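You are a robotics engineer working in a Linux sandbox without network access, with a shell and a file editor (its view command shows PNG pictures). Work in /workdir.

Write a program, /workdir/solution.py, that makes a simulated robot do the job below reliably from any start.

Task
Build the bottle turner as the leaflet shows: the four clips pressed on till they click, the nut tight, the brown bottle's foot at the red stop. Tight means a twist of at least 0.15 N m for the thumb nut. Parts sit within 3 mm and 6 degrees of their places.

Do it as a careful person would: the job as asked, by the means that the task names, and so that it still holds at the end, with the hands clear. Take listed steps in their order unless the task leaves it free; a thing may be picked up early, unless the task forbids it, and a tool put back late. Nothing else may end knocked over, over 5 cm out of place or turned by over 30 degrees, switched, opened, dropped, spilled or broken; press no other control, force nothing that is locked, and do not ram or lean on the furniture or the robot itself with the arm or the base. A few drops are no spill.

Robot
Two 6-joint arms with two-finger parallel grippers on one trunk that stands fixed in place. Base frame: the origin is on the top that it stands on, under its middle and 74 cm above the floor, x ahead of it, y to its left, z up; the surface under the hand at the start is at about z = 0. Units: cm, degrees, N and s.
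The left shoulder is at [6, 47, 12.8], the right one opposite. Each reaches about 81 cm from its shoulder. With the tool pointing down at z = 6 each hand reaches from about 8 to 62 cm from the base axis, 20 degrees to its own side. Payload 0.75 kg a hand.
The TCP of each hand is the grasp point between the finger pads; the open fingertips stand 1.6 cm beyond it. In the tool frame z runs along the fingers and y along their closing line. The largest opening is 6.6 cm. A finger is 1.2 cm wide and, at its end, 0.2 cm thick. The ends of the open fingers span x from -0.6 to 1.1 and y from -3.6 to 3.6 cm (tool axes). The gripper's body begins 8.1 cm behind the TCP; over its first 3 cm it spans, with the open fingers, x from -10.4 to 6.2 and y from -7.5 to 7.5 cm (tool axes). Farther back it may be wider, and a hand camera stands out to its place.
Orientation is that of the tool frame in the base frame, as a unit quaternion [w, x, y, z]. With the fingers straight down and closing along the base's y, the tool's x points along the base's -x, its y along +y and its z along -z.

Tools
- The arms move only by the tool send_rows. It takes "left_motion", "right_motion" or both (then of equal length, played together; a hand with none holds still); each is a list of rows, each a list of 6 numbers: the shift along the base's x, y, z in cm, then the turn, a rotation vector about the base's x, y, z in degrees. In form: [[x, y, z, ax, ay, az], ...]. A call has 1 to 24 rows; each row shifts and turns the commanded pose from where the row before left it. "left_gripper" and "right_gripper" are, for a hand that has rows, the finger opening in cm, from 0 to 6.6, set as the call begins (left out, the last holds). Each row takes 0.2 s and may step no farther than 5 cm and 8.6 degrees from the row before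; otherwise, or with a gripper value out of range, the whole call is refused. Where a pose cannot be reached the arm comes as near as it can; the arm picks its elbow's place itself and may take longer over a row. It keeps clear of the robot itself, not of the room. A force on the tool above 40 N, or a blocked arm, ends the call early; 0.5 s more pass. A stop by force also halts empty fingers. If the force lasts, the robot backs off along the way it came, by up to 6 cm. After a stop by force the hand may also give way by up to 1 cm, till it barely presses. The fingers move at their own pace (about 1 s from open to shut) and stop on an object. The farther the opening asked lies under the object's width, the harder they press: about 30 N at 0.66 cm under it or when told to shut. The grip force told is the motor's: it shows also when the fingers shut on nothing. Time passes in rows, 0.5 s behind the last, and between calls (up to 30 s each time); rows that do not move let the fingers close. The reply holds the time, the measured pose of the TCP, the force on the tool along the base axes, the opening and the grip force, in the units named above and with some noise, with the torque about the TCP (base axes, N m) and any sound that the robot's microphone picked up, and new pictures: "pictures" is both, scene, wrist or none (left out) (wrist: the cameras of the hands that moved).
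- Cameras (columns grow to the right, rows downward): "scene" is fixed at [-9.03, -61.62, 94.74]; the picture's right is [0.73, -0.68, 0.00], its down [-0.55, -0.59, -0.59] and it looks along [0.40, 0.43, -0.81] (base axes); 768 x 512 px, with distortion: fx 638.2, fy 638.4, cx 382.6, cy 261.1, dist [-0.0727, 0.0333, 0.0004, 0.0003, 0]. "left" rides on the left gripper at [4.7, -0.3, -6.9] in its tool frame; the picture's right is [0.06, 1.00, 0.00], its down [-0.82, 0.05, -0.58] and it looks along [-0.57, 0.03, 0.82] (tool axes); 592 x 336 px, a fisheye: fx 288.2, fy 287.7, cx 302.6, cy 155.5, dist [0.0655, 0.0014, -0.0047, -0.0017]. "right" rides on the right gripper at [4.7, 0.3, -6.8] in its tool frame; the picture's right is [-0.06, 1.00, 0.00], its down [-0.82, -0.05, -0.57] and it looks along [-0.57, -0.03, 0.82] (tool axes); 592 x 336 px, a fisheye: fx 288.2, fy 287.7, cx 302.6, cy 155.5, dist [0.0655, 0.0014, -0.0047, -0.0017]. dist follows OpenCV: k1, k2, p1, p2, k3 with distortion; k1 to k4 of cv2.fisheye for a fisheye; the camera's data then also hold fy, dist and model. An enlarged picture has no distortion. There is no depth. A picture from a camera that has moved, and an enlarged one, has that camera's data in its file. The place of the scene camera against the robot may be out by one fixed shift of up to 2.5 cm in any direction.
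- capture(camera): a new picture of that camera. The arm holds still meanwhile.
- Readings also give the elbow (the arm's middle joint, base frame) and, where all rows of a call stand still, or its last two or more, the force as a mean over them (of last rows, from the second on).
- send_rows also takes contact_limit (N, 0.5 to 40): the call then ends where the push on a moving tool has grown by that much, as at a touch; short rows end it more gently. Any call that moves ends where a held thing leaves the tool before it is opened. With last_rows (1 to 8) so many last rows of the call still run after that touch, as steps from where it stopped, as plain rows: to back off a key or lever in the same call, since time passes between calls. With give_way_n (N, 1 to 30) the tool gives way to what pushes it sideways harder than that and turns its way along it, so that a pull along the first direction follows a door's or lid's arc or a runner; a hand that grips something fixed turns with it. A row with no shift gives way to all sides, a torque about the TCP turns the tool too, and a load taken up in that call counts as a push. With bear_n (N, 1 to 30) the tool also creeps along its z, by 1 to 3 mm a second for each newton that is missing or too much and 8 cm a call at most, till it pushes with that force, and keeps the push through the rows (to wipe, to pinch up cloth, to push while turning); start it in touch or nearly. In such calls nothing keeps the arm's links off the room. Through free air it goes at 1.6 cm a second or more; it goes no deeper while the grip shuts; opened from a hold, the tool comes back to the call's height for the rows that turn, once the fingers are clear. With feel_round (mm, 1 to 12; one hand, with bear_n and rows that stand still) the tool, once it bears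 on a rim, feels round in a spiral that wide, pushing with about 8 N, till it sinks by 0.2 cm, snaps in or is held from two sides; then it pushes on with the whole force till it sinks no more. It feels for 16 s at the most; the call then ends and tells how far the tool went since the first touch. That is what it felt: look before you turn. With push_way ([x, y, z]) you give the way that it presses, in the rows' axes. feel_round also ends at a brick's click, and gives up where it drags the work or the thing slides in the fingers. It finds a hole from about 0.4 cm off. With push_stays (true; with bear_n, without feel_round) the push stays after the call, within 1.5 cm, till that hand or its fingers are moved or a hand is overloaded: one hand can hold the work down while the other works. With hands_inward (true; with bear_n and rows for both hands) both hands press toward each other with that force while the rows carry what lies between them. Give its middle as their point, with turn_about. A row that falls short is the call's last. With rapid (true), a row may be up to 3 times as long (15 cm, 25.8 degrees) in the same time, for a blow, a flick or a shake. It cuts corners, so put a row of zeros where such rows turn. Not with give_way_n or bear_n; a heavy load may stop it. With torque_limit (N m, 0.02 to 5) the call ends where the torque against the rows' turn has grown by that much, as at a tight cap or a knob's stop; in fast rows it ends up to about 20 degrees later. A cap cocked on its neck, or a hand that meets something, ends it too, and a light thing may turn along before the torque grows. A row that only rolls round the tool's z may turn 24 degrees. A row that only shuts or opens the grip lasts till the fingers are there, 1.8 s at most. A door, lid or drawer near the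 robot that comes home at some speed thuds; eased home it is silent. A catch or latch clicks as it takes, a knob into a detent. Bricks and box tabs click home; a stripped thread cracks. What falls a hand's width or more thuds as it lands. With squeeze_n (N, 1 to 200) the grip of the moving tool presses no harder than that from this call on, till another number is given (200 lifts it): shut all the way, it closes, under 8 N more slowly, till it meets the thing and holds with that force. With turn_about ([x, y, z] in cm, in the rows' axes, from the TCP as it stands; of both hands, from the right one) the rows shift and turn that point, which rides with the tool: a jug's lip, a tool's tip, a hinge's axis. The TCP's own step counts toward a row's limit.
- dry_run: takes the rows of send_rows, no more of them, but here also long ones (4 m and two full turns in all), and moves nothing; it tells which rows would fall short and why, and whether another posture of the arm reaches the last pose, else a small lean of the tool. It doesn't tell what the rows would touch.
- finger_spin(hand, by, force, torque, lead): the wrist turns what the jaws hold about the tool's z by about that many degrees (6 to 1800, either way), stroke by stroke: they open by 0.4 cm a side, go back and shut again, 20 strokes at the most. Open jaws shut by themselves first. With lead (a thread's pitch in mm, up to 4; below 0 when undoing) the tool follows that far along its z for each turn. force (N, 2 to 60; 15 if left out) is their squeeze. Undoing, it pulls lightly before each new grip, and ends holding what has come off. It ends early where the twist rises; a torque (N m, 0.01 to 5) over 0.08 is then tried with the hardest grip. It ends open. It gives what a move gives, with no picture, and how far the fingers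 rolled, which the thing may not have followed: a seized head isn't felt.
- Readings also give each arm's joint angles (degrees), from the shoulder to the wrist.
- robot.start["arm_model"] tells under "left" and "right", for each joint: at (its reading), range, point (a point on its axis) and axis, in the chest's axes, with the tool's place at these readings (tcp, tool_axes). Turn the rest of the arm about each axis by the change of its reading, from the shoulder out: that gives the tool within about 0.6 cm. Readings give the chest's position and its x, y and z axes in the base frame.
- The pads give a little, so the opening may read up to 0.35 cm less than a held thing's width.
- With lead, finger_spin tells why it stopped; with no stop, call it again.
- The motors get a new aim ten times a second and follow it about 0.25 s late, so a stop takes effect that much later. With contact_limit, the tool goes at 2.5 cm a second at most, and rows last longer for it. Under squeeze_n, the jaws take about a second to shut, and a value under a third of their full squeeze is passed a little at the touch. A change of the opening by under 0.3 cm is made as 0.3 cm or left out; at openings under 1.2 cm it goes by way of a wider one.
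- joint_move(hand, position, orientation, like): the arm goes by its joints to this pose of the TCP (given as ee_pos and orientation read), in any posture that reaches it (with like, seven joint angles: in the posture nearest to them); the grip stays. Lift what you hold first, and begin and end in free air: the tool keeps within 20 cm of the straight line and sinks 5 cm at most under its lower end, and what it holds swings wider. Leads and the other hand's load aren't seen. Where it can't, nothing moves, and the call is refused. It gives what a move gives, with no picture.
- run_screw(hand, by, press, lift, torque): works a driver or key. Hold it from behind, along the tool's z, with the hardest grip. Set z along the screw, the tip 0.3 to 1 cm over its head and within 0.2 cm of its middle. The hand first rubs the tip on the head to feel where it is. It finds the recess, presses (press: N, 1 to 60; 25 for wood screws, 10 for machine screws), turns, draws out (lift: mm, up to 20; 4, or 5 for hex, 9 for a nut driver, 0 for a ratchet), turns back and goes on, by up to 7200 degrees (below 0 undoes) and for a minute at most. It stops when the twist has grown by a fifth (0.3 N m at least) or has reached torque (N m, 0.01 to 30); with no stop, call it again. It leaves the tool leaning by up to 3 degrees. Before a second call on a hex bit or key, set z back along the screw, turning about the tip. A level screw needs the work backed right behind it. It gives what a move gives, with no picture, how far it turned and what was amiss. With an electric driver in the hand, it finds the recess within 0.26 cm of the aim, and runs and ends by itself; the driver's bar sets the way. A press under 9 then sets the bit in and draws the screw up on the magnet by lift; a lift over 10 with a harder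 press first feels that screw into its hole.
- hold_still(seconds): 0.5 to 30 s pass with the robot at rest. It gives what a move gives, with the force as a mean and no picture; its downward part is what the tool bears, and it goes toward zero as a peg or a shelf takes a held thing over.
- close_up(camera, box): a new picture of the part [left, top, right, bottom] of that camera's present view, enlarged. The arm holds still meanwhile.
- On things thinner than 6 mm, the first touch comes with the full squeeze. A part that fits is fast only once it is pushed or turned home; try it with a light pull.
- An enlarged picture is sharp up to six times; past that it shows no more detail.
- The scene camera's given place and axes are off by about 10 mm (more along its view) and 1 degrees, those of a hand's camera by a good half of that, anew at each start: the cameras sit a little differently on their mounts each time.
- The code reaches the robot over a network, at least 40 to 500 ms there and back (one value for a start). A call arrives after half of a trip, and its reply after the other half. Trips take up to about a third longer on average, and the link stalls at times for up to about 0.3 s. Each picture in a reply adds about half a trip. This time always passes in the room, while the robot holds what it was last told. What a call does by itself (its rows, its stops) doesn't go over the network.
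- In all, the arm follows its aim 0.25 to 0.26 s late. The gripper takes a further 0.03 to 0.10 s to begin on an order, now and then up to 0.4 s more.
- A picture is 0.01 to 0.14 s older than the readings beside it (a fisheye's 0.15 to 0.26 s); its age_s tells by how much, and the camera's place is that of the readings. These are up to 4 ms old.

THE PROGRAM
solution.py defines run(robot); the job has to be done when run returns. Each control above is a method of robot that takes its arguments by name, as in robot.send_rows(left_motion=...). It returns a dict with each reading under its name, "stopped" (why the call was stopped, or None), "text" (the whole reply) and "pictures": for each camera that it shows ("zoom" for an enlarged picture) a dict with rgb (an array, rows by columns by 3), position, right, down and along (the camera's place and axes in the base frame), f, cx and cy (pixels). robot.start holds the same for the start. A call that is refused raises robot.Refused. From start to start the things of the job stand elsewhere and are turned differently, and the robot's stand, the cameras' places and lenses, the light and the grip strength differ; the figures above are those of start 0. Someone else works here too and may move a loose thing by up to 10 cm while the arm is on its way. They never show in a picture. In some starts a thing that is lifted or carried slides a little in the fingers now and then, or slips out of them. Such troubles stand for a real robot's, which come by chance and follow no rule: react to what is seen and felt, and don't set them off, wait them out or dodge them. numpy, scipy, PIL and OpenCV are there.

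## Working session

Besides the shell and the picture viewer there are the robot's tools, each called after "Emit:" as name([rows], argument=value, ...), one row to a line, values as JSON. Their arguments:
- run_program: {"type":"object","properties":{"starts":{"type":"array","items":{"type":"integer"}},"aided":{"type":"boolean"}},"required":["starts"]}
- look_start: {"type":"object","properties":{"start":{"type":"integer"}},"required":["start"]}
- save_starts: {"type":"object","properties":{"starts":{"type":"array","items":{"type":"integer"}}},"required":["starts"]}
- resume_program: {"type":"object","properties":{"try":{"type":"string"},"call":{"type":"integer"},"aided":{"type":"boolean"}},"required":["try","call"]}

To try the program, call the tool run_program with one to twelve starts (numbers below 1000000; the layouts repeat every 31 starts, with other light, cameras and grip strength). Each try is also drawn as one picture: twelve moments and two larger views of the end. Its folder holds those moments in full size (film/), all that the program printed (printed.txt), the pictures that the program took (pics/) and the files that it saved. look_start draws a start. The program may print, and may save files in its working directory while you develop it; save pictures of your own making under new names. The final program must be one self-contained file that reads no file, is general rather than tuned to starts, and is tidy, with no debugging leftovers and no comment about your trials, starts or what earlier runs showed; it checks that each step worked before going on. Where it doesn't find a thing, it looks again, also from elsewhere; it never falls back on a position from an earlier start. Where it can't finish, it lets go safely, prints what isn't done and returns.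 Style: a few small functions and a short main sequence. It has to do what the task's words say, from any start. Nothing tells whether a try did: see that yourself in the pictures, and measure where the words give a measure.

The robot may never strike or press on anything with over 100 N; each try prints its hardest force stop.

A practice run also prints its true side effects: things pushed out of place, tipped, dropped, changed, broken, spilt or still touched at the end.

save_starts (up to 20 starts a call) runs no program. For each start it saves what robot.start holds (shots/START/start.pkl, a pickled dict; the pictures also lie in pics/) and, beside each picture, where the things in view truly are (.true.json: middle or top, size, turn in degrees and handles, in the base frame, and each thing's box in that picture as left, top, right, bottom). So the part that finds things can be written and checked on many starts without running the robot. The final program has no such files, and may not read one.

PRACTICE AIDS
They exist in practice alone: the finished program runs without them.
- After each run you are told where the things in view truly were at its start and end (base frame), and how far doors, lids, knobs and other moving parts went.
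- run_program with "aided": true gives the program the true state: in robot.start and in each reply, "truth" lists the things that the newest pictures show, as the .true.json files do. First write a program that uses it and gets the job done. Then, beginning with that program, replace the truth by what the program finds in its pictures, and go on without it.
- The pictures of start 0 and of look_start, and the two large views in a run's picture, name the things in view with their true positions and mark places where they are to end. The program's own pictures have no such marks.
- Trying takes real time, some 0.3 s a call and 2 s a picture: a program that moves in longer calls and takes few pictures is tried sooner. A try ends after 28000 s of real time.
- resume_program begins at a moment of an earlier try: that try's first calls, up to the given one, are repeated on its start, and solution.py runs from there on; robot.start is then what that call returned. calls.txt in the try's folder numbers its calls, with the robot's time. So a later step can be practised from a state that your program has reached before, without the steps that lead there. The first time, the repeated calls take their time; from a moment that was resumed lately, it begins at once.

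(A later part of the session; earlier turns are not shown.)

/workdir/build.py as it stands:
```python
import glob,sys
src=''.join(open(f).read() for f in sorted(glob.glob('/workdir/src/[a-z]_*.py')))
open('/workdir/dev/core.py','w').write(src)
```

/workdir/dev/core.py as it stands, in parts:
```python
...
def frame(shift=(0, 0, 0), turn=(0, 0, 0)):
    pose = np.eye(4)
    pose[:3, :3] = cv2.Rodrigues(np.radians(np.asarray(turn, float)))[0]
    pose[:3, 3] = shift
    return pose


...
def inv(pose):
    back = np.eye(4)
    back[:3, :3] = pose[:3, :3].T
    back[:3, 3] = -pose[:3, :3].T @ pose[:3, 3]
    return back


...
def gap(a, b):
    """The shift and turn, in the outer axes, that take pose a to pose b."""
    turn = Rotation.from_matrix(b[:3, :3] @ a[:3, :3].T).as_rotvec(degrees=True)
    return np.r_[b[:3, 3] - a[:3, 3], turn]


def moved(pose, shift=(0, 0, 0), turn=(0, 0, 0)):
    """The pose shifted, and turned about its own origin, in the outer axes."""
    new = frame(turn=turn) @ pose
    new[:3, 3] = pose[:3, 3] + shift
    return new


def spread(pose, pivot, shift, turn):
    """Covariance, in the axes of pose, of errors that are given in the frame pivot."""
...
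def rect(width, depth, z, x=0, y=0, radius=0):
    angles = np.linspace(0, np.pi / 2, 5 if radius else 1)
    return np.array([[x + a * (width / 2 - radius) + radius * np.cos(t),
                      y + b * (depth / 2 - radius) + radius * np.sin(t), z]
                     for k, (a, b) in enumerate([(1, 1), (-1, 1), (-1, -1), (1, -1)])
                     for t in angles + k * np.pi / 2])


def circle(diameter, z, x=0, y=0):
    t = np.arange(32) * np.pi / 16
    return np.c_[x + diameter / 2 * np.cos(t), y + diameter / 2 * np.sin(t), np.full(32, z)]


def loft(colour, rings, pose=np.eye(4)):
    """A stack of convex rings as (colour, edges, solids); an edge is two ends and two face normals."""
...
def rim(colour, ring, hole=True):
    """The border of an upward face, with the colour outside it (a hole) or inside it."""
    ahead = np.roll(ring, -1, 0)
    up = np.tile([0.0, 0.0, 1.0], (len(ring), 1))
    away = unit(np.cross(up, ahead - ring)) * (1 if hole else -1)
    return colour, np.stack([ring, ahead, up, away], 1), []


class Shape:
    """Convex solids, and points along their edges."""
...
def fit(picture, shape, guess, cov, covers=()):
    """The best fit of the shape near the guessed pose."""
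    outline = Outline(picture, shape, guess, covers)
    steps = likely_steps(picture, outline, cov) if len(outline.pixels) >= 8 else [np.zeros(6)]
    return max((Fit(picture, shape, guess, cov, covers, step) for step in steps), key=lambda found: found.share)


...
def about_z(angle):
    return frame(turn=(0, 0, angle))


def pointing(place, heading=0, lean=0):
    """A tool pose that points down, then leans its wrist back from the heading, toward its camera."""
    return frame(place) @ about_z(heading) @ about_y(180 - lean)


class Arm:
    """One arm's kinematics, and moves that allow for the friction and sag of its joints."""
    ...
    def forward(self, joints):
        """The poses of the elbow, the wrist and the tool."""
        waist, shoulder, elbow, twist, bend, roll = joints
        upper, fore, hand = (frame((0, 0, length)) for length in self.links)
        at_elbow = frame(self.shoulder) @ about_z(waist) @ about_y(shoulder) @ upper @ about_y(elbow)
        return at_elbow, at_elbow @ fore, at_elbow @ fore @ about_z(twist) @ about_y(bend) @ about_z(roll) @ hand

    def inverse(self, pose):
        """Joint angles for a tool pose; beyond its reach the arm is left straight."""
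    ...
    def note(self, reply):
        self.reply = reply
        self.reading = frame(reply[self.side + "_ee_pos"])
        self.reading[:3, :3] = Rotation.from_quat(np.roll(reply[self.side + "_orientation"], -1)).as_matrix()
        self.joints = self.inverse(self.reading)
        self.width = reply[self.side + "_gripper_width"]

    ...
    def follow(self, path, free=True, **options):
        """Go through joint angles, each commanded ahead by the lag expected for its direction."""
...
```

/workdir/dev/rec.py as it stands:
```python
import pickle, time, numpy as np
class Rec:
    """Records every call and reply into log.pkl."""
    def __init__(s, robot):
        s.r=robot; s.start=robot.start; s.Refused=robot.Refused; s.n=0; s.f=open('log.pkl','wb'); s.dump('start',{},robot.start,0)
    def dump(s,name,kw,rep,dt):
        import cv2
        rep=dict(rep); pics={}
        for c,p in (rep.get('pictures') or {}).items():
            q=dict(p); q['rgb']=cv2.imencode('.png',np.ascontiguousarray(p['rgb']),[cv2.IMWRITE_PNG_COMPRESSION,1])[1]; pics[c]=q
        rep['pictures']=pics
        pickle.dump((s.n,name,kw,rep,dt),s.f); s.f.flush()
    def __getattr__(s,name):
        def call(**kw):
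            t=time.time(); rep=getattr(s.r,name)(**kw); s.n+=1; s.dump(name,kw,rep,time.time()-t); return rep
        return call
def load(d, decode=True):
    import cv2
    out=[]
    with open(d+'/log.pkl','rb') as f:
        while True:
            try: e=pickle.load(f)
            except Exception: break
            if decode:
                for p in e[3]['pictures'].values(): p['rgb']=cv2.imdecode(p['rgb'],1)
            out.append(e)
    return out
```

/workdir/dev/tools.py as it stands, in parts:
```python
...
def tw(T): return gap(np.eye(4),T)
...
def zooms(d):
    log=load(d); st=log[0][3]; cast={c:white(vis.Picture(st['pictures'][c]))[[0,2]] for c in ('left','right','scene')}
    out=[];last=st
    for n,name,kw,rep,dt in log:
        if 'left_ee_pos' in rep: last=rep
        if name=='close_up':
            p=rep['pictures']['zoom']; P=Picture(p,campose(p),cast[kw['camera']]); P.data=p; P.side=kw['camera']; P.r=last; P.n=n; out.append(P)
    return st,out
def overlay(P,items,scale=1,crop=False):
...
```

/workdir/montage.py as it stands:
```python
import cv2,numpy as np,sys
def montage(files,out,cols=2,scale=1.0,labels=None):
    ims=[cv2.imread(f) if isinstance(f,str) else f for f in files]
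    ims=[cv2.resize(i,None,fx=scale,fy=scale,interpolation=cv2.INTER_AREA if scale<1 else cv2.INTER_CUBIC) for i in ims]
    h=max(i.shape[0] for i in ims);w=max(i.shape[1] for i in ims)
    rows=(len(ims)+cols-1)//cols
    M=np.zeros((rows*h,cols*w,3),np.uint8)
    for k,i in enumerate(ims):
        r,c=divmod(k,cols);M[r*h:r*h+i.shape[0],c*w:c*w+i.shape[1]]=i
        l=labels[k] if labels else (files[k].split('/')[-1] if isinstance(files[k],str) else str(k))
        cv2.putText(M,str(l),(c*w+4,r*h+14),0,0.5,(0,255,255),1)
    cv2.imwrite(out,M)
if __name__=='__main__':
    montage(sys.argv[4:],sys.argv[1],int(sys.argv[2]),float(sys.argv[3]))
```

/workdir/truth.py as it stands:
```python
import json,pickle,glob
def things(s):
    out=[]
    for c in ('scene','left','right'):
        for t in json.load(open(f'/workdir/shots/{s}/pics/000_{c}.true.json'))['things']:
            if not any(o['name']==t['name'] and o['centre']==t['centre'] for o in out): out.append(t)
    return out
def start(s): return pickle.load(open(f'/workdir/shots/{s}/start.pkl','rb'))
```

Emit:
run_program(starts=[0,3,5], aided=true)

```text
start 0: the program ran to its end; ended at 379 s after 274 calls; force stops 0; side effects: none; picture: runs/011_start0/film.png
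truly, at the start (base frame, cm): turner base middle [36.8, -5.3, 2.3], turned -107.0 degrees; bearing block middle [26.9, 39.8, 2.5], turned -71.0 degrees; bearing block middle [30.4, 29.8, 2.5], turned -123.0 degrees; bearing block middle [19.7, 9.9, 2.5], turned -57.0 degrees; bearing block middle [29.7, 16.4, 2.5], turned -88.0 degrees; roller middle [41.4, 28.9, 2.3], turned -85.0 degrees; roller middle [47.8, 29.5, 2.3], turned -85.0 degrees; small brown bottle middle [51.8, -45.1, 3.7], turned -122.0 degrees; stop peg middle [33.5, -28.7, 4.7], turned 99.0 degrees; hopper post middle [34.6, -35.3, 7.2], turned -81.0 degrees; hopper arm middle [26.0, -39.0, 0.6], turned -164.0 degrees; sand hopper middle [35.9, -43.0, 3.7], turned 99.0 degrees; catch pan middle [18.9, -27.0, 1.5], turned -78.0 degrees; bearing clip middle [17.1, 37.3, 0.7], turned -64.0 degrees; bearing clip middle [23.5, 31.6, 0.7], turned -100.0 degrees; bearing clip middle [17.1, 14.8, 0.7], turned -121.0 degrees
truly, at the end (base frame, cm): turner base middle [36.8, -5.3, 2.3], turned -107.0 degrees; bearing block middle [26.9, 39.8, 2.5], turned -71.0 degrees; bearing block middle [30.4, 29.8, 2.5], turned -123.0 degrees; bearing block middle [19.7, 9.9, 2.5], turned -57.0 degrees; bearing block middle [29.7, 16.4, 2.5], turned -88.0 degrees; roller middle [41.4, 28.9, 2.3], turned -85.0 degrees; roller middle [47.8, 29.5, 2.3], turned -85.0 degrees; small brown bottle middle [51.8, -45.1, 3.7], turned -122.0 degrees; stop peg middle [33.5, -28.7, 4.7], turned 99.0 degrees; hopper post middle [34.6, -35.3, 7.2], turned -81.0 degrees; hopper arm middle [26.0, -39.0, 0.6], turned -164.0 degrees; sand hopper middle [35.9, -43.0, 3.7], turned 99.0 degrees; catch pan middle [18.9, -27.0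, 1.5], turned -78.0 degrees; bearing clip middle [17.1, 37.3, 0.7], turned -64.0 degrees; bearing clip middle [23.5, 31.6, 0.7], turned -100.0 degrees; bearing clip middle [17.1, 14.8, 0.7], turned -121.0 degrees
 -0.15 -0.12] o [-0.27 -1.81  1.62  0.73 -1.27  0.06] h [0.17 1.3  0.42 0.25 0.22 0.18]
right [68. -3. 98. -8. 79. 54.] err [0.66 0.13 0.06 0.09] [-0.57  0.35 -0.06 -0.09] o [ 0.    0.39  0.17  0.23 -0.41  0.21] h [0.15 0.84 0.38 0.25 0.12 0.25]
right [ 50.  10.  78.   1.  88. -14.] err [0.24 0.22 0.11 0.13] [ 0.29  0.27 -0.03 -0.02] o [ 0.53 -0.69  0.79 -0.89 -0.82  0.35] h [0.17 1.08 0.51 0.23 0.22 0.21]
right [57. 43. 53.  1. 87. 24.] err [0.31 0.27 0.08 0.05] [0.38 0.14 0.07 0.05] o [ 0.18 -0.23 -0.62 -0.71  0.4   0.33] h [0.23 1.14 0.83 0.24 0.33 0.19]
right [ 66.  41.  32.   3. 108.  87.] err [0.1  0.2  0.17 0.14] [-0.08  0.23 -0.07 -0.01] o [-0.16 -0.85  0.49  0.47 -0.3   0.09] h [0.17 1.3  0.56 0.25 0.27 0.25]
right [71. 15. 87.  8. 78. 89.] err [0.28 0.1  0.04 0.14] [-0.37  0.15 -0.06  0.05] o [-0.42 -0.09  0.03  0.81 -0.35 -0.83] h [0.14 1.13 0.53 0.25 0.26 0.12]
right [ 69.  49.  25.   6. 108.  70.] err [0.25 0.26 0.07 0.13] [0.49 0.12 0.04 0.16] o [-0.05 -0.64 -0.21  0.51  0.07 -0.09] h [0.15 1.32 0.33 0.16 0.09 0.21]
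right [ 40.   5.  93.   8.  65. -24.] err [0.17 0.17 0.12 0.06] [-0.86  0.31  0.27 -0.22] o [ 0.88 -0.55  0.67 -1.29 -1.18  1.24] h [0.22 1.02 0.26 0.25 0.26 0.25]
right [ 60.  -7. 103.  -7.  68.  23.] err [0.08 0.26 0.12 0.05] [-0.44  0.19  0.08  0.01] o [ 0.72  0.35  0.12 -0.91 -0.47  1.22] h [0.24 0.87 0.38 0.18 0.3  0.09]
right [64. 45. 47.  8. 93. 60.] err [0.42 0.17 0.17 0.09] [ 0.78 -0.2   0.32  0.16] o [ 0.01  0.   -0.5   0.15  0.26  0.04] h [0.17 1.05 0.47 0.25 0.24 0.25]
right [ 81.   4.  87. -19.  66.  42.] err [0.18 0.17 0.04 0.01] [-0.34  0.04  0.01  0.05] o [ 0.03 -0.07 -0.12 -0.12  0.01  0.34] h [0.17 1.04 0.66 0.25 0.43 0.24]
right [ 54.   7.  93.   6.  61. -18.] err [0.09 0.07 0.36 0.2 ] [ 0.09  0.04 -0.56  0.16] o [ 0.57 -0.37  0.46 -0.99 -0.69  0.86] h [0.14 0.99 0.29 0.24 0.59 0.17]
right [56. 19. 77.  9. 92. 51.] err [0.13 0.11 0.19 0.14] [ 0.13  0.04  0.15 -0.12] o [-0.03 -0.04 -0.21 -0.12 -0.03 -0.14] h [0.18 1.04 0.48 0.25 0.3  0.25]
right [74. 40. 54.  6. 86. 93.] err [0.15 0.21 0.1  0.1 ] [0.35 0.02 0.34 0.09] o [-0.19 -0.51 -0.23  0.69 -0.01 -0.23] h [0.13 1.2  0.4  0.21 0.2  0.24]
right [ 39.  25.  61.  18.  84. -61.] err [0.02 0.09 0.06 0.04] [-0.26 -0.1  -0.05  0.07] o [ 0.56 -1.21  0.92 -0.82 -1.72  0.32] h [0.22 1.29 0.67 0.25 0.44 0.24]
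right [ 80.  43.  55. -26.  80.  88.] err [0.57 0.2  0.14 0.37] [-0.   -0.   -0.2   0.24] o [-0.28 -0.5  -0.68  0.46  0.17 -0.04] h [0.16 1.3  0.51 0.24 0.25 0.15]

start 3: the program ran to its end; ended at 339 s after 279 calls; force stops 0; side effects: none; picture: runs/011_start3/film.png
truly, at the start (base frame, cm): turner base middle [31.5, 2.6, 2.3], turned -102.0 degrees; bearing block middle [30.1, 50.1, 2.5], turned -117.0 degrees; bearing block middle [29.2, 42.6, 2.5], turned -73.0 degrees; bearing block middle [30.5, 24.2, 2.5], turned -90.0 degrees; bearing block middle [29.0, 28.6, 2.5], turned -86.0 degrees; roller middle [41.5, 41.3, 2.3], turned -113.0 degrees; roller middle [47.4, 38.8, 2.3], turned -113.0 degrees; small brown bottle middle [44.1, -35.2, 3.7], turned -82.0 degrees; stop peg middle [34.6, -24.4, 4.7], turned 83.0 degrees; hopper post middle [33.7, -31.0, 7.2], turned -97.0 degrees; hopper arm middle [21.3, -36.8, 0.6], turned -167.0 degrees; sand hopper middle [32.7, -38.7, 3.7], turned 83.0 degrees; catch pan middle [23.7, -22.0, 1.5], turned -84.0 degrees; bearing clip middle [14.7, 33.6, 0.7], turned -108.0 degrees; bearing clip middle [29.3, 32.9, 0.7], turned -118.0 degrees; bearing clip middle [24.2, 37.7, 0.7], turned -93.0 degrees
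truly, at the end (base frame, cm): turner base middle [31.5, 2.6, 2.3], turned -102.0 degrees; bearing block middle [30.1, 50.1, 2.5], turned -117.0 degrees; bearing block middle [29.2, 42.6, 2.5], turned -73.0 degrees; bearing block middle [30.5, 24.2, 2.5], turned -90.0 degrees; bearing block middle [29.0, 28.6, 2.5], turned -86.0 degrees; roller middle [41.5, 41.3, 2.3], turned -113.0 degrees; roller middle [47.4, 38.8, 2.3], turned -113.0 degrees; small brown bottle middle [44.1, -35.2, 3.7], turned -82.0 degrees; stop peg middle [34.6, -24.4, 4.7], turned 83.0 degrees; hopper post middle [33.7, -31.0, 7.2], turned -97.0 degrees; hopper arm middle [21.3, -36.8, 0.6], turned -167.0 degrees; sand hopper middle [32.7, -38.7, 3.7], turned 83.0 degrees; catch pan middle [23.7, -22.0, 1.5], turned -84.0 degrees; bearing clip middle [14.7, 33.6, 0.7], turned -108.0 degrees; bearing clip middle [29.3, 32.9, 0.7], turned -118.0 degrees; bearing clip middle [24.2, 37.7, 0.7], turned -93.0 degrees
1.37  1.33 -1.24 -2.02  0.38] h [0.17 1.33 0.42 0.09 0.2  0.22]
right [  50.   52.   40.   12.   92. -109.] err [0.19 0.07 0.02 0.02] [ 0.33  0.11 -0.04 -0.05] o [ 0.26 -2.47  2.81 -0.47 -3.39 -0.18] h [0.22 1.45 0.68 0.25 0.5  0.25]
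right [ 76.  50.  30.  10.  94. 123.] err [1.84 0.49 0.14 0.26] [ 0.92 -1.35  0.02  0.35] o [-0.6  -0.92  0.54  1.14 -1.16 -0.79] h [0.16 1.53 0.8  0.24 0.61 0.13]
right [72. 50. 33.  2. 97. 96.] err [0.38 0.18 0.47 0.04] [-0.05 -0.02  0.12  0.23] o [-0.31 -0.18 -0.84  0.85 -0.55 -0.39] h [0.16 1.54 0.71 0.25 0.62 0.24]
right [ 70.  31.  55. -14.  79.  44.] err [0.31 0.26 0.51 0.16] [-0.33 -0.12  0.19  0.26] o [ 0.11 -0.04 -0.8  -0.19  0.19  0.2 ] h [0.22 1.29 0.71 0.25 0.32 0.25]
right [ 63.  42.  50.  -0. 101.  -1.] err [0.02 0.17 0.05 0.03] [-0.2   0.24 -0.26  0.01] o [ 0.47 -0.16 -0.47 -1.   -0.3   0.24] h [0.19 1.24 0.34 0.22 0.16 0.25]
right [ 59.  37.  42.   0. 101.  -6.] err [0.05 0.03 0.04 0.02] [-0.1  -0.06  0.06 -0.08] o [ 0.55 -0.71  0.22 -1.18 -0.71  0.34] h [0.12 1.27 0.41 0.11 0.25 0.23]
right [ 58.  31.  76.  12.  61. -44.] err [0.25 0.1  0.17 0.07] [-0.24  0.01  0.07  0.01] o [ 0.56 -0.71  0.6  -1.3  -1.97  0.8 ] h [0.13 1.3  0.59 0.11 0.46 0.23]
right [ 42.  42.  34.  30. 104. -86.] err [0.29 0.27 0.05 0.12] [ 0.36  0.22 -0.06 -0.01] o [ 0.34 -2.73  3.73 -0.93 -3.57 -0.82] h [0.19 1.53 0.86 0.15 0.54 0.25]
right [72. 39. 59.  3. 85. 46.] err [0.68 0.12 0.09 0.08] [ 0.04 -0.01  0.05  0.13] o [ 0.07  0.04 -0.85 -0.37  0.29  0.09] h [0.13 1.39 0.62 0.1  0.46 0.16]
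right [ 88.  29.  60. -29.  87.  81.] err [0.25 0.14 0.14 0.09] [-0.15  0.08 -0.29  0.38] o [-0.32 -0.17 -0.45  0.11  0.15  0.13] h [0.16 1.2  0.43 0.23 0.29 0.12]
right [63. 25. 73.  0. 85.  2.] err [0.1  0.14 0.08 0.12] [-0.32  0.08  0.16 -0.31] o [ 0.34 -0.1  -0.09 -0.87 -0.26  0.36] h [0.2  1.17 0.42 0.25 0.38 0.12]
right [ 50.  22.  69.   2.  87. -48.] err [0.1  0.37 0.09 0.22] [ 0.02 -0.8   0.18 -0.38] o [ 0.61 -0.88  1.2  -1.2  -2.21  0.45] h [0.13 1.28 0.25 0.21 0.08 0.11]
right [72. -7. 95. -3. 68.  7.] err [0.15 0.18 0.13 0.13] [-0.68  0.39  0.01  0.  ] o [ 0.74  0.11  0.56 -1.37 -1.06  1.28] h [0.16 0.98 0.41 0.25 0.35 0.18]
right [74. 40. 44. -8. 93. 69.] err [0.25 0.22 0.11 0.21] [ 0.67  0.01 -0.19  0.02] o [-0.16  0.71 -1.73  0.13  0.67  0.08] h [0.19 1.2  0.92 0.24 0.38 0.23]
right [ 75.   7. 105. -13.  51.  37.] err [0.19 0.19 0.35 0.04] [-0.51 -0.02 -0.45  0.06] o [ 0.11  0.82 -0.58 -0.61 -0.26  0.83] h [0.26 1.12 0.64 0.25 0.38 0.24]

start 5: the program ran to its end; ended at 334 s after 275 calls; force stops 0; side effects: none; picture: runs/011_start5/film.png
truly, at the start (base frame, cm): turner base middle [37.9, -6.2, 2.3], turned -96.0 degrees; bearing block middle [29.6, 40.1, 2.5], turned -113.0 degrees; bearing block middle [19.5, 29.2, 2.5], turned -50.0 degrees; bearing block middle [17.5, 16.9, 2.5], turned -124.0 degrees; bearing block middle [23.8, 12.3, 2.5], turned -57.0 degrees; roller middle [48.0, 29.3, 2.3], turned -111.0 degrees; roller middle [54.0, 27.0, 2.3], turned -111.0 degrees; small brown bottle middle [47.6, -44.2, 3.7], turned -112.0 degrees; stop peg middle [33.1, -31.7, 4.7], turned 101.0 degrees; hopper post middle [34.4, -38.2, 7.2], turned -79.0 degrees; hopper arm middle [11.7, -30.9, 0.6], turned 160.0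 degrees; sand hopper middle [35.9, -45.9, 3.7], turned 101.0 degrees; catch pan middle [22.4, -31.3, 1.5], turned -57.0 degrees; bearing clip middle [15.5, 38.6, 0.7], turned -98.0 degrees; bearing clip middle [34.3, 17.3, 0.7], turned -53.0 degrees; bearing clip middle [26.5, 21.1, 0.7], turned -127.0 degrees
truly, at the end (base frame, cm): turner base middle [37.9, -6.2, 2.3], turned -96.0 degrees; bearing block middle [29.6, 40.1, 2.5], turned -113.0 degrees; bearing block middle [19.5, 29.2, 2.5], turned -50.0 degrees; bearing block middle [17.5, 16.9, 2.5], turned -124.0 degrees; bearing block middle [23.8, 12.3, 2.5], turned -57.0 degrees; roller middle [48.0, 29.3, 2.3], turned -111.0 degrees; roller middle [54.0, 27.0, 2.3], turned -111.0 degrees; small brown bottle middle [47.6, -44.2, 3.7], turned -112.0 degrees; stop peg middle [33.1, -31.7, 4.7], turned 101.0 degrees; hopper post middle [34.4, -38.2, 7.2], turned -79.0 degrees; hopper arm middle [11.7, -30.9, 0.6], turned 160.0 degrees; sand hopper middle [35.9, -45.9, 3.7], turned 101.0 degrees; catch pan middle [22.4, -31.3, 1.5], turned -57.0 degrees; bearing clip middle [15.5, 38.6, 0.7], turned -98.0 degrees; bearing clip middle [34.3, 17.3, 0.7], turned -53.0 degrees; bearing clip middle [26.5, 21.1, 0.7], turned -127.0 degrees
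[-0.37 -0.5  -0.48  0.51  0.22 -0.25] h [0.24 1.12 0.71 0.25 0.31 0.24]
right [ 71.  38.  53. -10.  87.  83.] err [0.18 0.06 0.12 0.15] [0.02 0.04 0.06 0.18] o [-0.36 -0.33 -0.9   0.47  0.36 -0.29] h [0.25 1.24 0.78 0.23 0.29 0.25]
right [ 48.  34.  56.  -4.  98. -28.] err [0.15 0.13 0.1  0.11] [ 0.01  0.05 -0.02 -0.04] o [ 0.43 -0.7  -0.51 -0.92 -0.56  0.29] h [0.32 1.33 0.93 0.25 0.32 0.25]
right [ 69.  59.  26. -10.  96. 101.] err [0.25 0.24 0.11 0.03] [ 0.53 -0.01  0.1  -0.48] o [-0.19 -0.33 -1.56  0.44  0.65 -0.08] h [0.16 1.16 0.86 0.16 0.05 0.16]
right [ 64.  36.  46.   8. 111.  33.] err [0.1  0.08 0.06 0.07] [-0.16 -0.04 -0.02  0.01] o [ 0.14 -0.27 -1.41 -0.12  0.55  0.02] h [0.2  1.15 0.89 0.2  0.16 0.21]
right [ 39.  37.  57.  19.  87. -97.] err [0.19 0.09 0.63 0.14] [ 0.31  0.24 -0.64 -0.18] o [ 0.32 -1.49  0.49 -0.31 -1.51  0.06] h [0.24 1.1  0.38 0.18 0.28 0.25]
right [76. 22. 67. -3. 88. 48.] err [0.21 0.2  0.1  0.02] [-0.42  0.1   0.11  0.07] o [-0.04 -0.25 -0.56 -0.1   0.13  0.05] h [0.24 1.17 0.62 0.16 0.43 0.15]
right [ 41.   4.  93.   6.  65. -18.] err [0.03 0.08 0.16 0.25] [-0.2  -0.09  0.28 -0.53] o [ 0.41 -0.25 -0.13 -0.95 -0.25  0.6 ] h [0.11 0.9  0.48 0.14 0.52 0.11]
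right [ 60.  -6. 102.  -8.  69.  28.] err [0.25 0.11 0.08 0.03] [-0.18  0.03  0.02 -0.14] o [ 0.29  0.25 -0.38 -0.76 -0.17  0.71] h [0.16 0.76 0.47 0.18 0.36 0.13]
right [64. 45. 47.  8. 92. 62.] err [0.24 0.05 0.05 0.1 ] [0.68 0.13 0.27 0.26] o [-0.07  0.19 -1.74 -0.08  0.77 -0.03] h [0.12 1.02 0.76 0.25 0.5  0.25]
right [ 82.   4.  86. -21.  68.  46.] err [0.16 0.11 0.21 0.12] [-0.41 -0.27  0.23 -0.36] o [-0.02 -0.03 -0.55 -0.19  0.25  0.08] h [0.14 0.91 0.58 0.15 0.36 0.25]
right [ 56.   7.  94.   3.  61. -10.] err [0.18 0.12 0.09 0.1 ] [ 0.26  0.04 -0.14  0.  ] o [ 0.49 -0.18 -0.72 -0.93 -0.04  0.87] h [0.25 0.87 0.57 0.25 0.21 0.25]
right [56. 18. 77. 10. 91. 56.] err [0.13 0.05 0.08 0.14] [-0.1  -0.1   0.    0.05] o [-0.09  0.07 -0.67 -0.22  0.12 -0.17] h [0.23 0.99 0.53 0.25 0.28 0.25]
right [74. 40. 54.  6. 86. 94.] err [0.14 0.18 0.19 0.17] [ 0.58 -0.07  0.36 -0.17] o [-0.29 -0.3  -1.04  0.39  0.32 -0.19] h [0.18 1.15 0.34 0.15 0.05 0.18]
right [ 39.  23.  64.  16.  81. -53.] err [0.14 0.14 0.08 0.4 ] [-0.36 -0.06 -0.01  0.22] o [ 0.47 -0.76 -0.31 -0.85 -1.21  0.38] h [0.23 1.27 0.67 0.18 0.14 0.19]
right [ 80.  43.  54. -26.  81.  89.] err [0.58 0.71 0.19 0.18] [-0.02 -0.04  0.08  0.05] o [-0.25 -0.24 -1.52  0.16  0.28 -0.17] h [0.22 1.24 0.57 0.25 0.45 0.25]
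```

```bash
cd /workdir
cat > src/c_parts.py <<'E'


# ---------------------------------------------------------------- the robot's hand and the parts

FRICTION = np.array([0.17, 1.2, 0.5, 0.15, 0.28, 0.15])  # degrees by which each joint trails its command
ALONG_X = frame(turn=(0, 90, 0))


def fingers(width):
    pieces = []
    for way in (1, -1):
        sections = [(-8, -2.6, 2.6, 0.9, 3.0), (-5.5, -2.7, 3.0, 0.7, 2.9), (-3, -1.76, 1.79, 0.45, 2.16),
                    (1.55, -0.11, 0.88, 0, 0.165)]
        rings = [rect(x1 - x0, y1 - y0, z, (x0 + x1) / 2, way * (width + y0 + y1) / 2) for z, x0, x1, y0, y1 in sections]
        pieces += [loft("", rings[:3]), loft("black", rings[2:])]
    return pieces


BLOCK_HOLES = [(3.4, 0.6), (3.4, -4.6), (-13.4, 0.6), (-13.4, -4.6)]
BASE = Shape(0.25,
             loft("", [rect(32, 16, z, radius=0.8) for z in (0, 2.4)]),
             loft("", [rect(4.2, 3.8, z, 7.8, 5.5, 0.3) for z in (2.4, 4.6)]),
             rim("lit wood", rect(32, 16, 2.4, radius=0.8), hole=False),
             rim("lit wood", rect(4.2, 3.8, 4.6, 7.8, 5.5, 0.3), hole=False),
             *(rim("lit wood", ring) for ring in [rect(1.46, 2.26, 2.4, x, y) for x, y in BLOCK_HOLES] + [
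                 circle(1.48, 2.4, -11, -2), rect(9.12, 5.72, 2.4, 10, -2), rect(2.26, 1.86, 4.6, 7.8, 5.5)]))
E
python3 build.py; cd dev; cat > k1.py <<'E'
from tools import *
import pickle
class Fake: pass
D={}; ims=[]
for s in (0,3,5):
    st,Z=zooms(f'../runs/011_start{s}'); r=Fake(); r.start=st
    b=[t for t in st['truth'] if t['name']=='turner base'][0]; B=frame([*b['centre'][:2],0],[0,0,b['yaw']]); FG=Shape(.1,*fingers(6.6))
    for side in ('left','right'):
        A=Arm(r,side); Zs=[P for P in Z if P.side==side]; Ms=[]
        for P in Zs: A.note(P.r); Ms.append(tw(inv(A.reading)@P.pose))
        m=np.mean(Ms,0); M=frame(m[:3],m[3:]); Ms=[]
        for P in Zs:
            P.given=P.pose; P.pose=M; F=fit(P,FG,np.eye(4),spread(np.eye(4),M,[.35,.35,.7],.6)); Ms.append(np.r_[tw(F.pose),F.share])
        Ms=np.array(Ms); print(s,side,'fingers',np.median(Ms,0),Ms.std(0)); m=np.median(Ms,0); M2=inv(frame(m[:3],m[3:6]))@M; rows=[]
        for P in Zs[1:]:
            A.note(P.r); T=P.given@inv(M); P.pose=T@M2; cov=[(FG,T)]
            F=fit(P,BASE,B,spread(B,T,.8,3),cov); true=B@inv(F.pose)@T
            rows.append((A.inverse(T),T,true,F.share,F.seen,F.cov,F.pose))
            if len(rows)%8==1: ims.append(overlay(P,[(BASE,F.pose,cov)]))
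        print(np.array([x[3] for x in rows])); G=np.array([gap(x[1],x[2]) for x in rows if x[3]>.6]); print(' err mean',G.mean(0),'sd',G.std(0)); D[s,side]=(rows,B,A.shoulder)
pickle.dump(D,open('../tmp/kin.pkl','wb')); montage(ims[:12],'../tmp/m.png',4,.63)
print(Z[3].r['text'])
E
python3 k1.py
```

```text
0 left fingers [-0.06 -0.61 -0.3   0.72 -0.31  0.63  0.97] [0.   0.   0.   0.03 0.02 0.02 0.04]
[0.99 1.   0.98 1.   0.99 1.   1.   0.88 1.   0.98 0.99 0.94 1.   0.98 0.98 1.   0.99 0.99 0.99 0.96 0.82 0.99]
 err mean [ 0.31 -0.01 -0.08  1.17 -0.75 -0.  ] sd [0.19 0.08 0.1  0.27 0.42 0.3 ]
0 right fingers [-0.37  0.42  0.46 -0.09 -0.05  0.03  0.95] [0.   0.   0.   0.04 0.03 0.03 0.04]
[1.   1.   1.   0.98 1.   1.   1.   1.   1.   1.   0.97 1.   1.   0.99 1.   0.77 0.98 0.96 1.   1.   1.   0.99]
 err mean [ 0.4  -0.45 -0.22 -1.83  0.72  1.85] sd [0.21 0.13 0.1  0.54 0.56 0.41]
3 left fingers [ 0.01  0.11 -0.91  0.48  0.29  0.17  0.93] [0.01 0.01 0.02 0.02 0.03 0.2  0.06]
[0.98 0.98 1.   1.   0.99 0.98 0.98 1.   0.99 1.   1.   0.99 0.99 0.92 0.99 1.   1.   0.99 0.99 0.95 1.   0.99]
 err mean [ 0.03 -0.17 -0.16  0.29 -1.39 -2.62] sd [0.07 0.06 0.12 0.34 0.44 0.28]
3 right fingers [-0.02 -0.09 -0.99 -0.26 -0.24 -0.22  0.96] [0.   0.   0.   0.02 0.01 0.02 0.03]
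[0.99 1.   1.   1.   1.   1.   1.   0.72 1.   1.   1.   1.   1.   0.99 1.   1.   1.   1.   0.99 1.   1.   0.99]
 err mean [ 0.27  0.17 -0.14 -2.28 -3.6   2.41] sd [0.2  0.14 0.28 0.57 0.39 0.73]
5 left fingers [ 0.35 -0.28 -0.58  0.44 -0.06  0.1   0.95] [0.   0.   0.   0.03 0.03 0.02 0.05]
[0.99 0.99 0.99 0.99 0.98 0.99 1.   0.99 0.99 0.99 1.   1.   0.99 1.   1.   1.   0.99 0.99 0.98 0.97 0.99 0.97]
 err mean [ 0.14 -0.3  -0.22  0.81 -2.49  1.32] sd [0.1  0.08 0.14 0.66 0.49 0.55]
5 right fingers [-0.43  0.12  0.19 -0.37 -0.04 -0.2   0.97] [0.   0.   0.01 0.03 0.04 0.04 0.03]
[0.95 1.   0.98 1.   1.   0.99 1.   0.99 1.   0.97 0.97 1.   0.98 0.99 0.99 0.98 0.99 0.97 1.   1.   1.   0.99]
 err mean [ 0.3   0.08 -0.29 -2.28 -2.35  1.76] sd [0.15 0.1  0.18 0.33 0.46 0.35]
clock: 27.7
left_ee_pos: [37.13, 8.22, 20.2]
left_orientation: [-0.04, 0.556, 0.83, 0.027]
left_ft_force: [-1.5, 2.8, 1.1]
left_moment: [0.13, 0.15, -0.03]
left_gripper_width: 6.61
left_finger_force: 0.1
left_joint angles: [51.9, 35.3, 0.0, 42.7, -1.6, 107.3, -16.3]
left_elbow: [19.7, 29.5, 33.8]
right_ee_pos: [24.75, -35.09, 24.52]
right_orientation: [0.003, -0.257, 0.966, 0.007]
right_ft_force: [1.4, 1.5, 0.2]
right_moment: [-0.04, -0.03, -0.05]
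right_gripper_width: 6.61
right_finger_force: 0.0
right_joint angles: [31.7, -26.2, 0.0, 112.1, 0.7, 93.6, 2.0]
right_elbow: [-0.71, -51.22, 42.3]
left joints allow a turn about the tool's z of: [150.0, -190.0]
chest position: [-0.01, 0.0, 12.81]
chest axes: [[1.0, 0.0, 0.0], [0.0, 1.0, 0.0], [0.0, 0.0, 1.0]]
```

```bash
cd /workdir/dev; cat > k2.py <<'E'
from tools import *
from truth import start
import pickle
D=pickle.load(open('../tmp/kin.pkl','rb'))
class Fake: start=start(0)
W=np.array([1/.05]*3+[1/.15]*3)
def feats(A,q,T,kind):
    J=np.stack([gap(T,A.forward(q+d)[2])*1e3 for d in np.eye(6)*1e-3],1); cols=[]
    R=np.kron(np.eye(2),T[:3,:3]); Rw=np.kron(np.eye(2),about_z(q[0])[:3,:3]); el,wr,_=A.forward(q); r=lambda P:(about_z(-q[0])[:3,:3]@(P[:3,3]-A.shoulder))[0]
    if 'j' in kind: cols.append(J*1.5)
    if 'r' in kind: cols.append(J*np.array([0,0,0,1,1,1])[:,None]*1.5)
    if 't' in kind: cols.append(R*[.2,.2,.2,.5,.5,.5])
    if 'w' in kind: cols.append(Rw*[.3,.3,.3,2,2,2])
    if 'b' in kind: cols.append(np.eye(6)*[.3,.3,.3,2,2,2])
    if 's' in kind: cols.append(np.c_[J[:,1]*(r(wr)-40)/40,J[:,2]*(r(wr)-r(el)-25)/25,J[:,4]*(r(T)-r(wr))/20])
    if 'g' in kind: cols.append(J*(q-[-50*np.sign(A.shoulder[1]),30,60,0,90,0])*.01)
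    x=T[:3,3]-[35,0,0]; cols.append(np.c_[np.eye(6)[:,:2]*.03,np.r_[np.radians([-x[1],x[0],0]),0,0,1]*.3])
    return np.hstack(cols)
for kind in ('b','w','wt','j','jt','jts','jtsg','jtsb','jtsbg','rtb'):
    out=[]
    for (s,side),(rows,B,sh) in D.items():
        A=Arm(Fake,side); A.note(Fake.start); F=[feats(A,q,A.forward(q)[2],kind) for q,T,*_ in rows]; G=[gap(x[1],x[2]) for x in rows]; E=[]
        for k in range(len(rows)):
            Fs=np.concatenate([f*W[:,None] for j,f in enumerate(F) if j!=k]); g=np.concatenate([x*W for j,x in enumerate(G) if j!=k])
            x=np.linalg.solve(Fs.T@Fs+np.eye(Fs.shape[1]),Fs.T@g); E.append(G[k]-F[k]@x)
        out.append(np.sqrt(np.mean(np.square(E),0)))
        if kind=='jts': print('   ',s,side,x[:6]*1.5,x[6:12]*[.2,.2,.2,.5,.5,.5],x[12:15])
    print(kind,np.mean(out,0).round(3).tolist())
E
python3 k2.py
```

```text
b [0.154, 0.109, 0.16, 0.474, 0.48, 0.455]
w [0.154, 0.1, 0.16, 0.344, 0.396, 0.455]
wt [0.137, 0.096, 0.162, 0.155, 0.247, 0.438]
j [0.113, 0.077, 0.101, 0.163, 0.248, 0.081]
jt [0.105, 0.069, 0.101, 0.152, 0.243, 0.081]
    0 left [-0.18  0.56 -0.35  1.25  0.48 -0.44] [-0.16 -0.07 -0.11 -0.1   0.07 -0.05] [-0.57 -0.01 -0.08]
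    0 right [-0.62  0.71 -0.21  0.14  1.62 -2.22] [-0.17 -0.03 -0.22 -0.11 -0.16 -0.25] [-0.36  0.09 -0.18]
    3 left [-0.46  0.05  0.3   1.03 -0.61  2.17] [-0.07  0.02  0.02 -0.07 -0.15  0.24] [ 0.12 -0.6   0.16]
    3 right [ 1.55  0.59 -0.55 -4.29  0.49 -0.66] [-0.08  0.01 -0.03  0.05  0.1  -0.07] [-0.25 -0.16 -0.16]
    5 left [-1.19  0.4  -0.16  2.85 -0.62 -2.39] [-0.1   0.01 -0.01 -0.04 -0.1  -0.27] [-0.38  0.74 -0.15]
    5 right [ 0.97  0.83 -0.5  -2.9   0.5  -0.94] [-0.11 -0.03 -0.1   0.17 -0.14 -0.1 ] [-0.22  0.74  0.03]
jts [0.106, 0.073, 0.094, 0.165, 0.246, 0.081]
jtsg [0.104, 0.065, 0.095, 0.175, 0.244, 0.087]
jtsb [0.108, 0.062, 0.086, 0.16, 0.235, 0.078]
jtsbg [0.107, 0.065, 0.089, 0.161, 0.233, 0.086]
rtb [0.142, 0.108, 0.164, 0.154, 0.238, 0.082]
```

```bash
cd /workdir
cd dev; cat > k3.py <<'E'
from tools import *
from scipy.optimize import least_squares
class Fake: pass
for s in (0,3,5):
    log=load(f'../runs/011_start{s}',False); Fake.start=log[0][3]
    for side in ('left','right'):
        A=Arm(Fake,side); T0=A.reading; S=[]; d=np.zeros(3); R=np.eye(4); q0=A.joints
        for n,name,kw,rep,dt in log[1:]:
            if name=='send_rows' and side+'_motion' in kw:
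                for row in kw[side+'_motion']: d=d+row[:3]; R=frame(turn=row[3:])@R
                A.note(rep); S.append((d,R,A.joints,A.joints-q0,len(kw[side+'_motion']),A.forward(A.joints))); q0=A.joints
        Q=np.array([x[2] for x in S]); dQ=np.array([x[3] for x in S]); N=np.array([x[4] for x in S])
        def lag(x):
            C0=moved(pointing(T0[:3,3]),x[:3],x[3:6]); return np.array([A.inverse(frame(C0[:3,3]+d)@R@frame(-C0[:3,3])@C0) for d,R,*_ in S])-Q
        rr=np.array([[np.hypot(*(P[:2,3]-A.shoulder[:2])) for P in x[5]] for x in S])
        def res(x,show=False):
            E=lag(x); out=[]
            for j in range(6):
                k=abs(dQ[:,j])>.15; w=np.sign(dQ[k,j]); g=(rr[k,1]-45)/10; big=abs(dQ[k,j])>3
                F=np.c_[w,w*big,w*g,np.ones(k.sum()),g] if j in (1,2) else np.c_[w,w*big]
                c=np.linalg.lstsq(F,E[k,j],rcond=None)[0]; r=E[k,j]-F@c; out.append(r/(.3 if j in(1,2) else .1))
                if show: print('   j',j,c,'sd %.2f'%r.std(),k.sum())
            return np.concatenate(out)
        x=least_squares(res,np.zeros(6),loss='soft_l1',diff_step=None).x; print(s,side,'C0',T0[:3,3]+x[:3],'off',x,'read',gap(pointing(T0[:3,3]),T0)[3:]); 
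        if side=='left': res(x,True)
E
python3 k3.py
```

```text
0 left C0 [33.67 11.   22.72] off [-0.04  0.05  0.96 -0.46 -0.41  0.  ] read [0.57 0.34 0.  ]
   j 0 [0.18 0.05] sd 0.14 54
   j 1 [ 0.93  0.27  0.09 -1.36 -0.4 ] sd 0.52 87
   j 2 [ 0.4   0.16 -0.08 -0.32  0.02] sd 0.37 99
   j 3 [0.09 0.14] sd 0.17 75
   j 4 [0.16 0.18] sd 0.26 98
   j 5 [0.1  0.28] sd 0.20 78
0 right C0 [ 36.7  -20.1   22.67] off [-0.03 -0.06  0.81  0.4  -0.46  0.13] read [-0.46  0.34  0.11]
3 left C0 [30.39 18.17 29.3 ] off [-0.13  0.14  0.71 -0.33 -0.25 -0.12] read [0.46 0.46 0.11]
   j 0 [0.14 0.13] sd 0.18 69
   j 1 [ 0.99  0.16  0.15 -1.43 -0.41] sd 0.32 83
   j 2 [ 0.38  0.19 -0.01 -0.23  0.03] sd 0.32 98
   j 3 [0.07 0.23] sd 0.17 86
   j 4 [0.21 0.13] sd 0.24 101
   j 5 [0.1  0.27] sd 0.26 91
3 right C0 [34.05 -9.49 25.88] off [-0.06  0.01  0.9   0.74 -0.27  0.09] read [-0.46  0.46  0.11]
5 left C0 [28.82  2.16 22.76] off [-0.14  0.14  1.15 -0.46 -0.21 -0.09] read [0.8  0.34 0.  ]
   j 0 [0.14 0.07] sd 0.15 63
   j 1 [ 0.94  0.08  0.02 -1.32 -0.33] sd 0.42 81
   j 2 [ 0.26  0.18 -0.02 -0.22  0.01] sd 0.47 101
   j 3 [0.12 0.07] sd 0.17 77
   j 4 [0.12 0.19] sd 0.30 95
   j 5 [0.13 0.22] sd 0.24 78
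5 right C0 [ 28.55 -20.88  30.39] off [-0.13 -0.15  0.51  0.28 -0.11  0.25] read [-0.46  0.46  0.23]
```

```bash
cd /workdir; cat > solution.py <<'E'
import numpy as np, sys, time, pickle
sys.path.insert(0,'/workdir/dev')
from rec import Rec
from core import *
def swing(A,T,step=6):
    q=A.inverse(T); n=int(abs(q-A.joints).max()/step)+2
    A.follow([A.joints+(q-A.joints)*k/n for k in range(1,n+1)])
def run(robot):
    robot=Rec(robot)
    L=Arm(robot,'left');R=Arm(robot,'right')
    V=lambda g,x,y,z,h,l:pointing([x,g*y,z],g*h,l)
    for A,g in ((L,1),(R,-1)): swing(A,V(g,24,28,28,-20,-20))
    for A,g in ((L,1),(R,-1)):
        for v in ((24,28,28,-20,-20),(26,8,26,-10,5),(37,33,26,0,15)):
            swing(A,V(g,*v)); robot.close_up(camera=A.side,box=[60,0,540,336])
E
```

```text
(no output)
```

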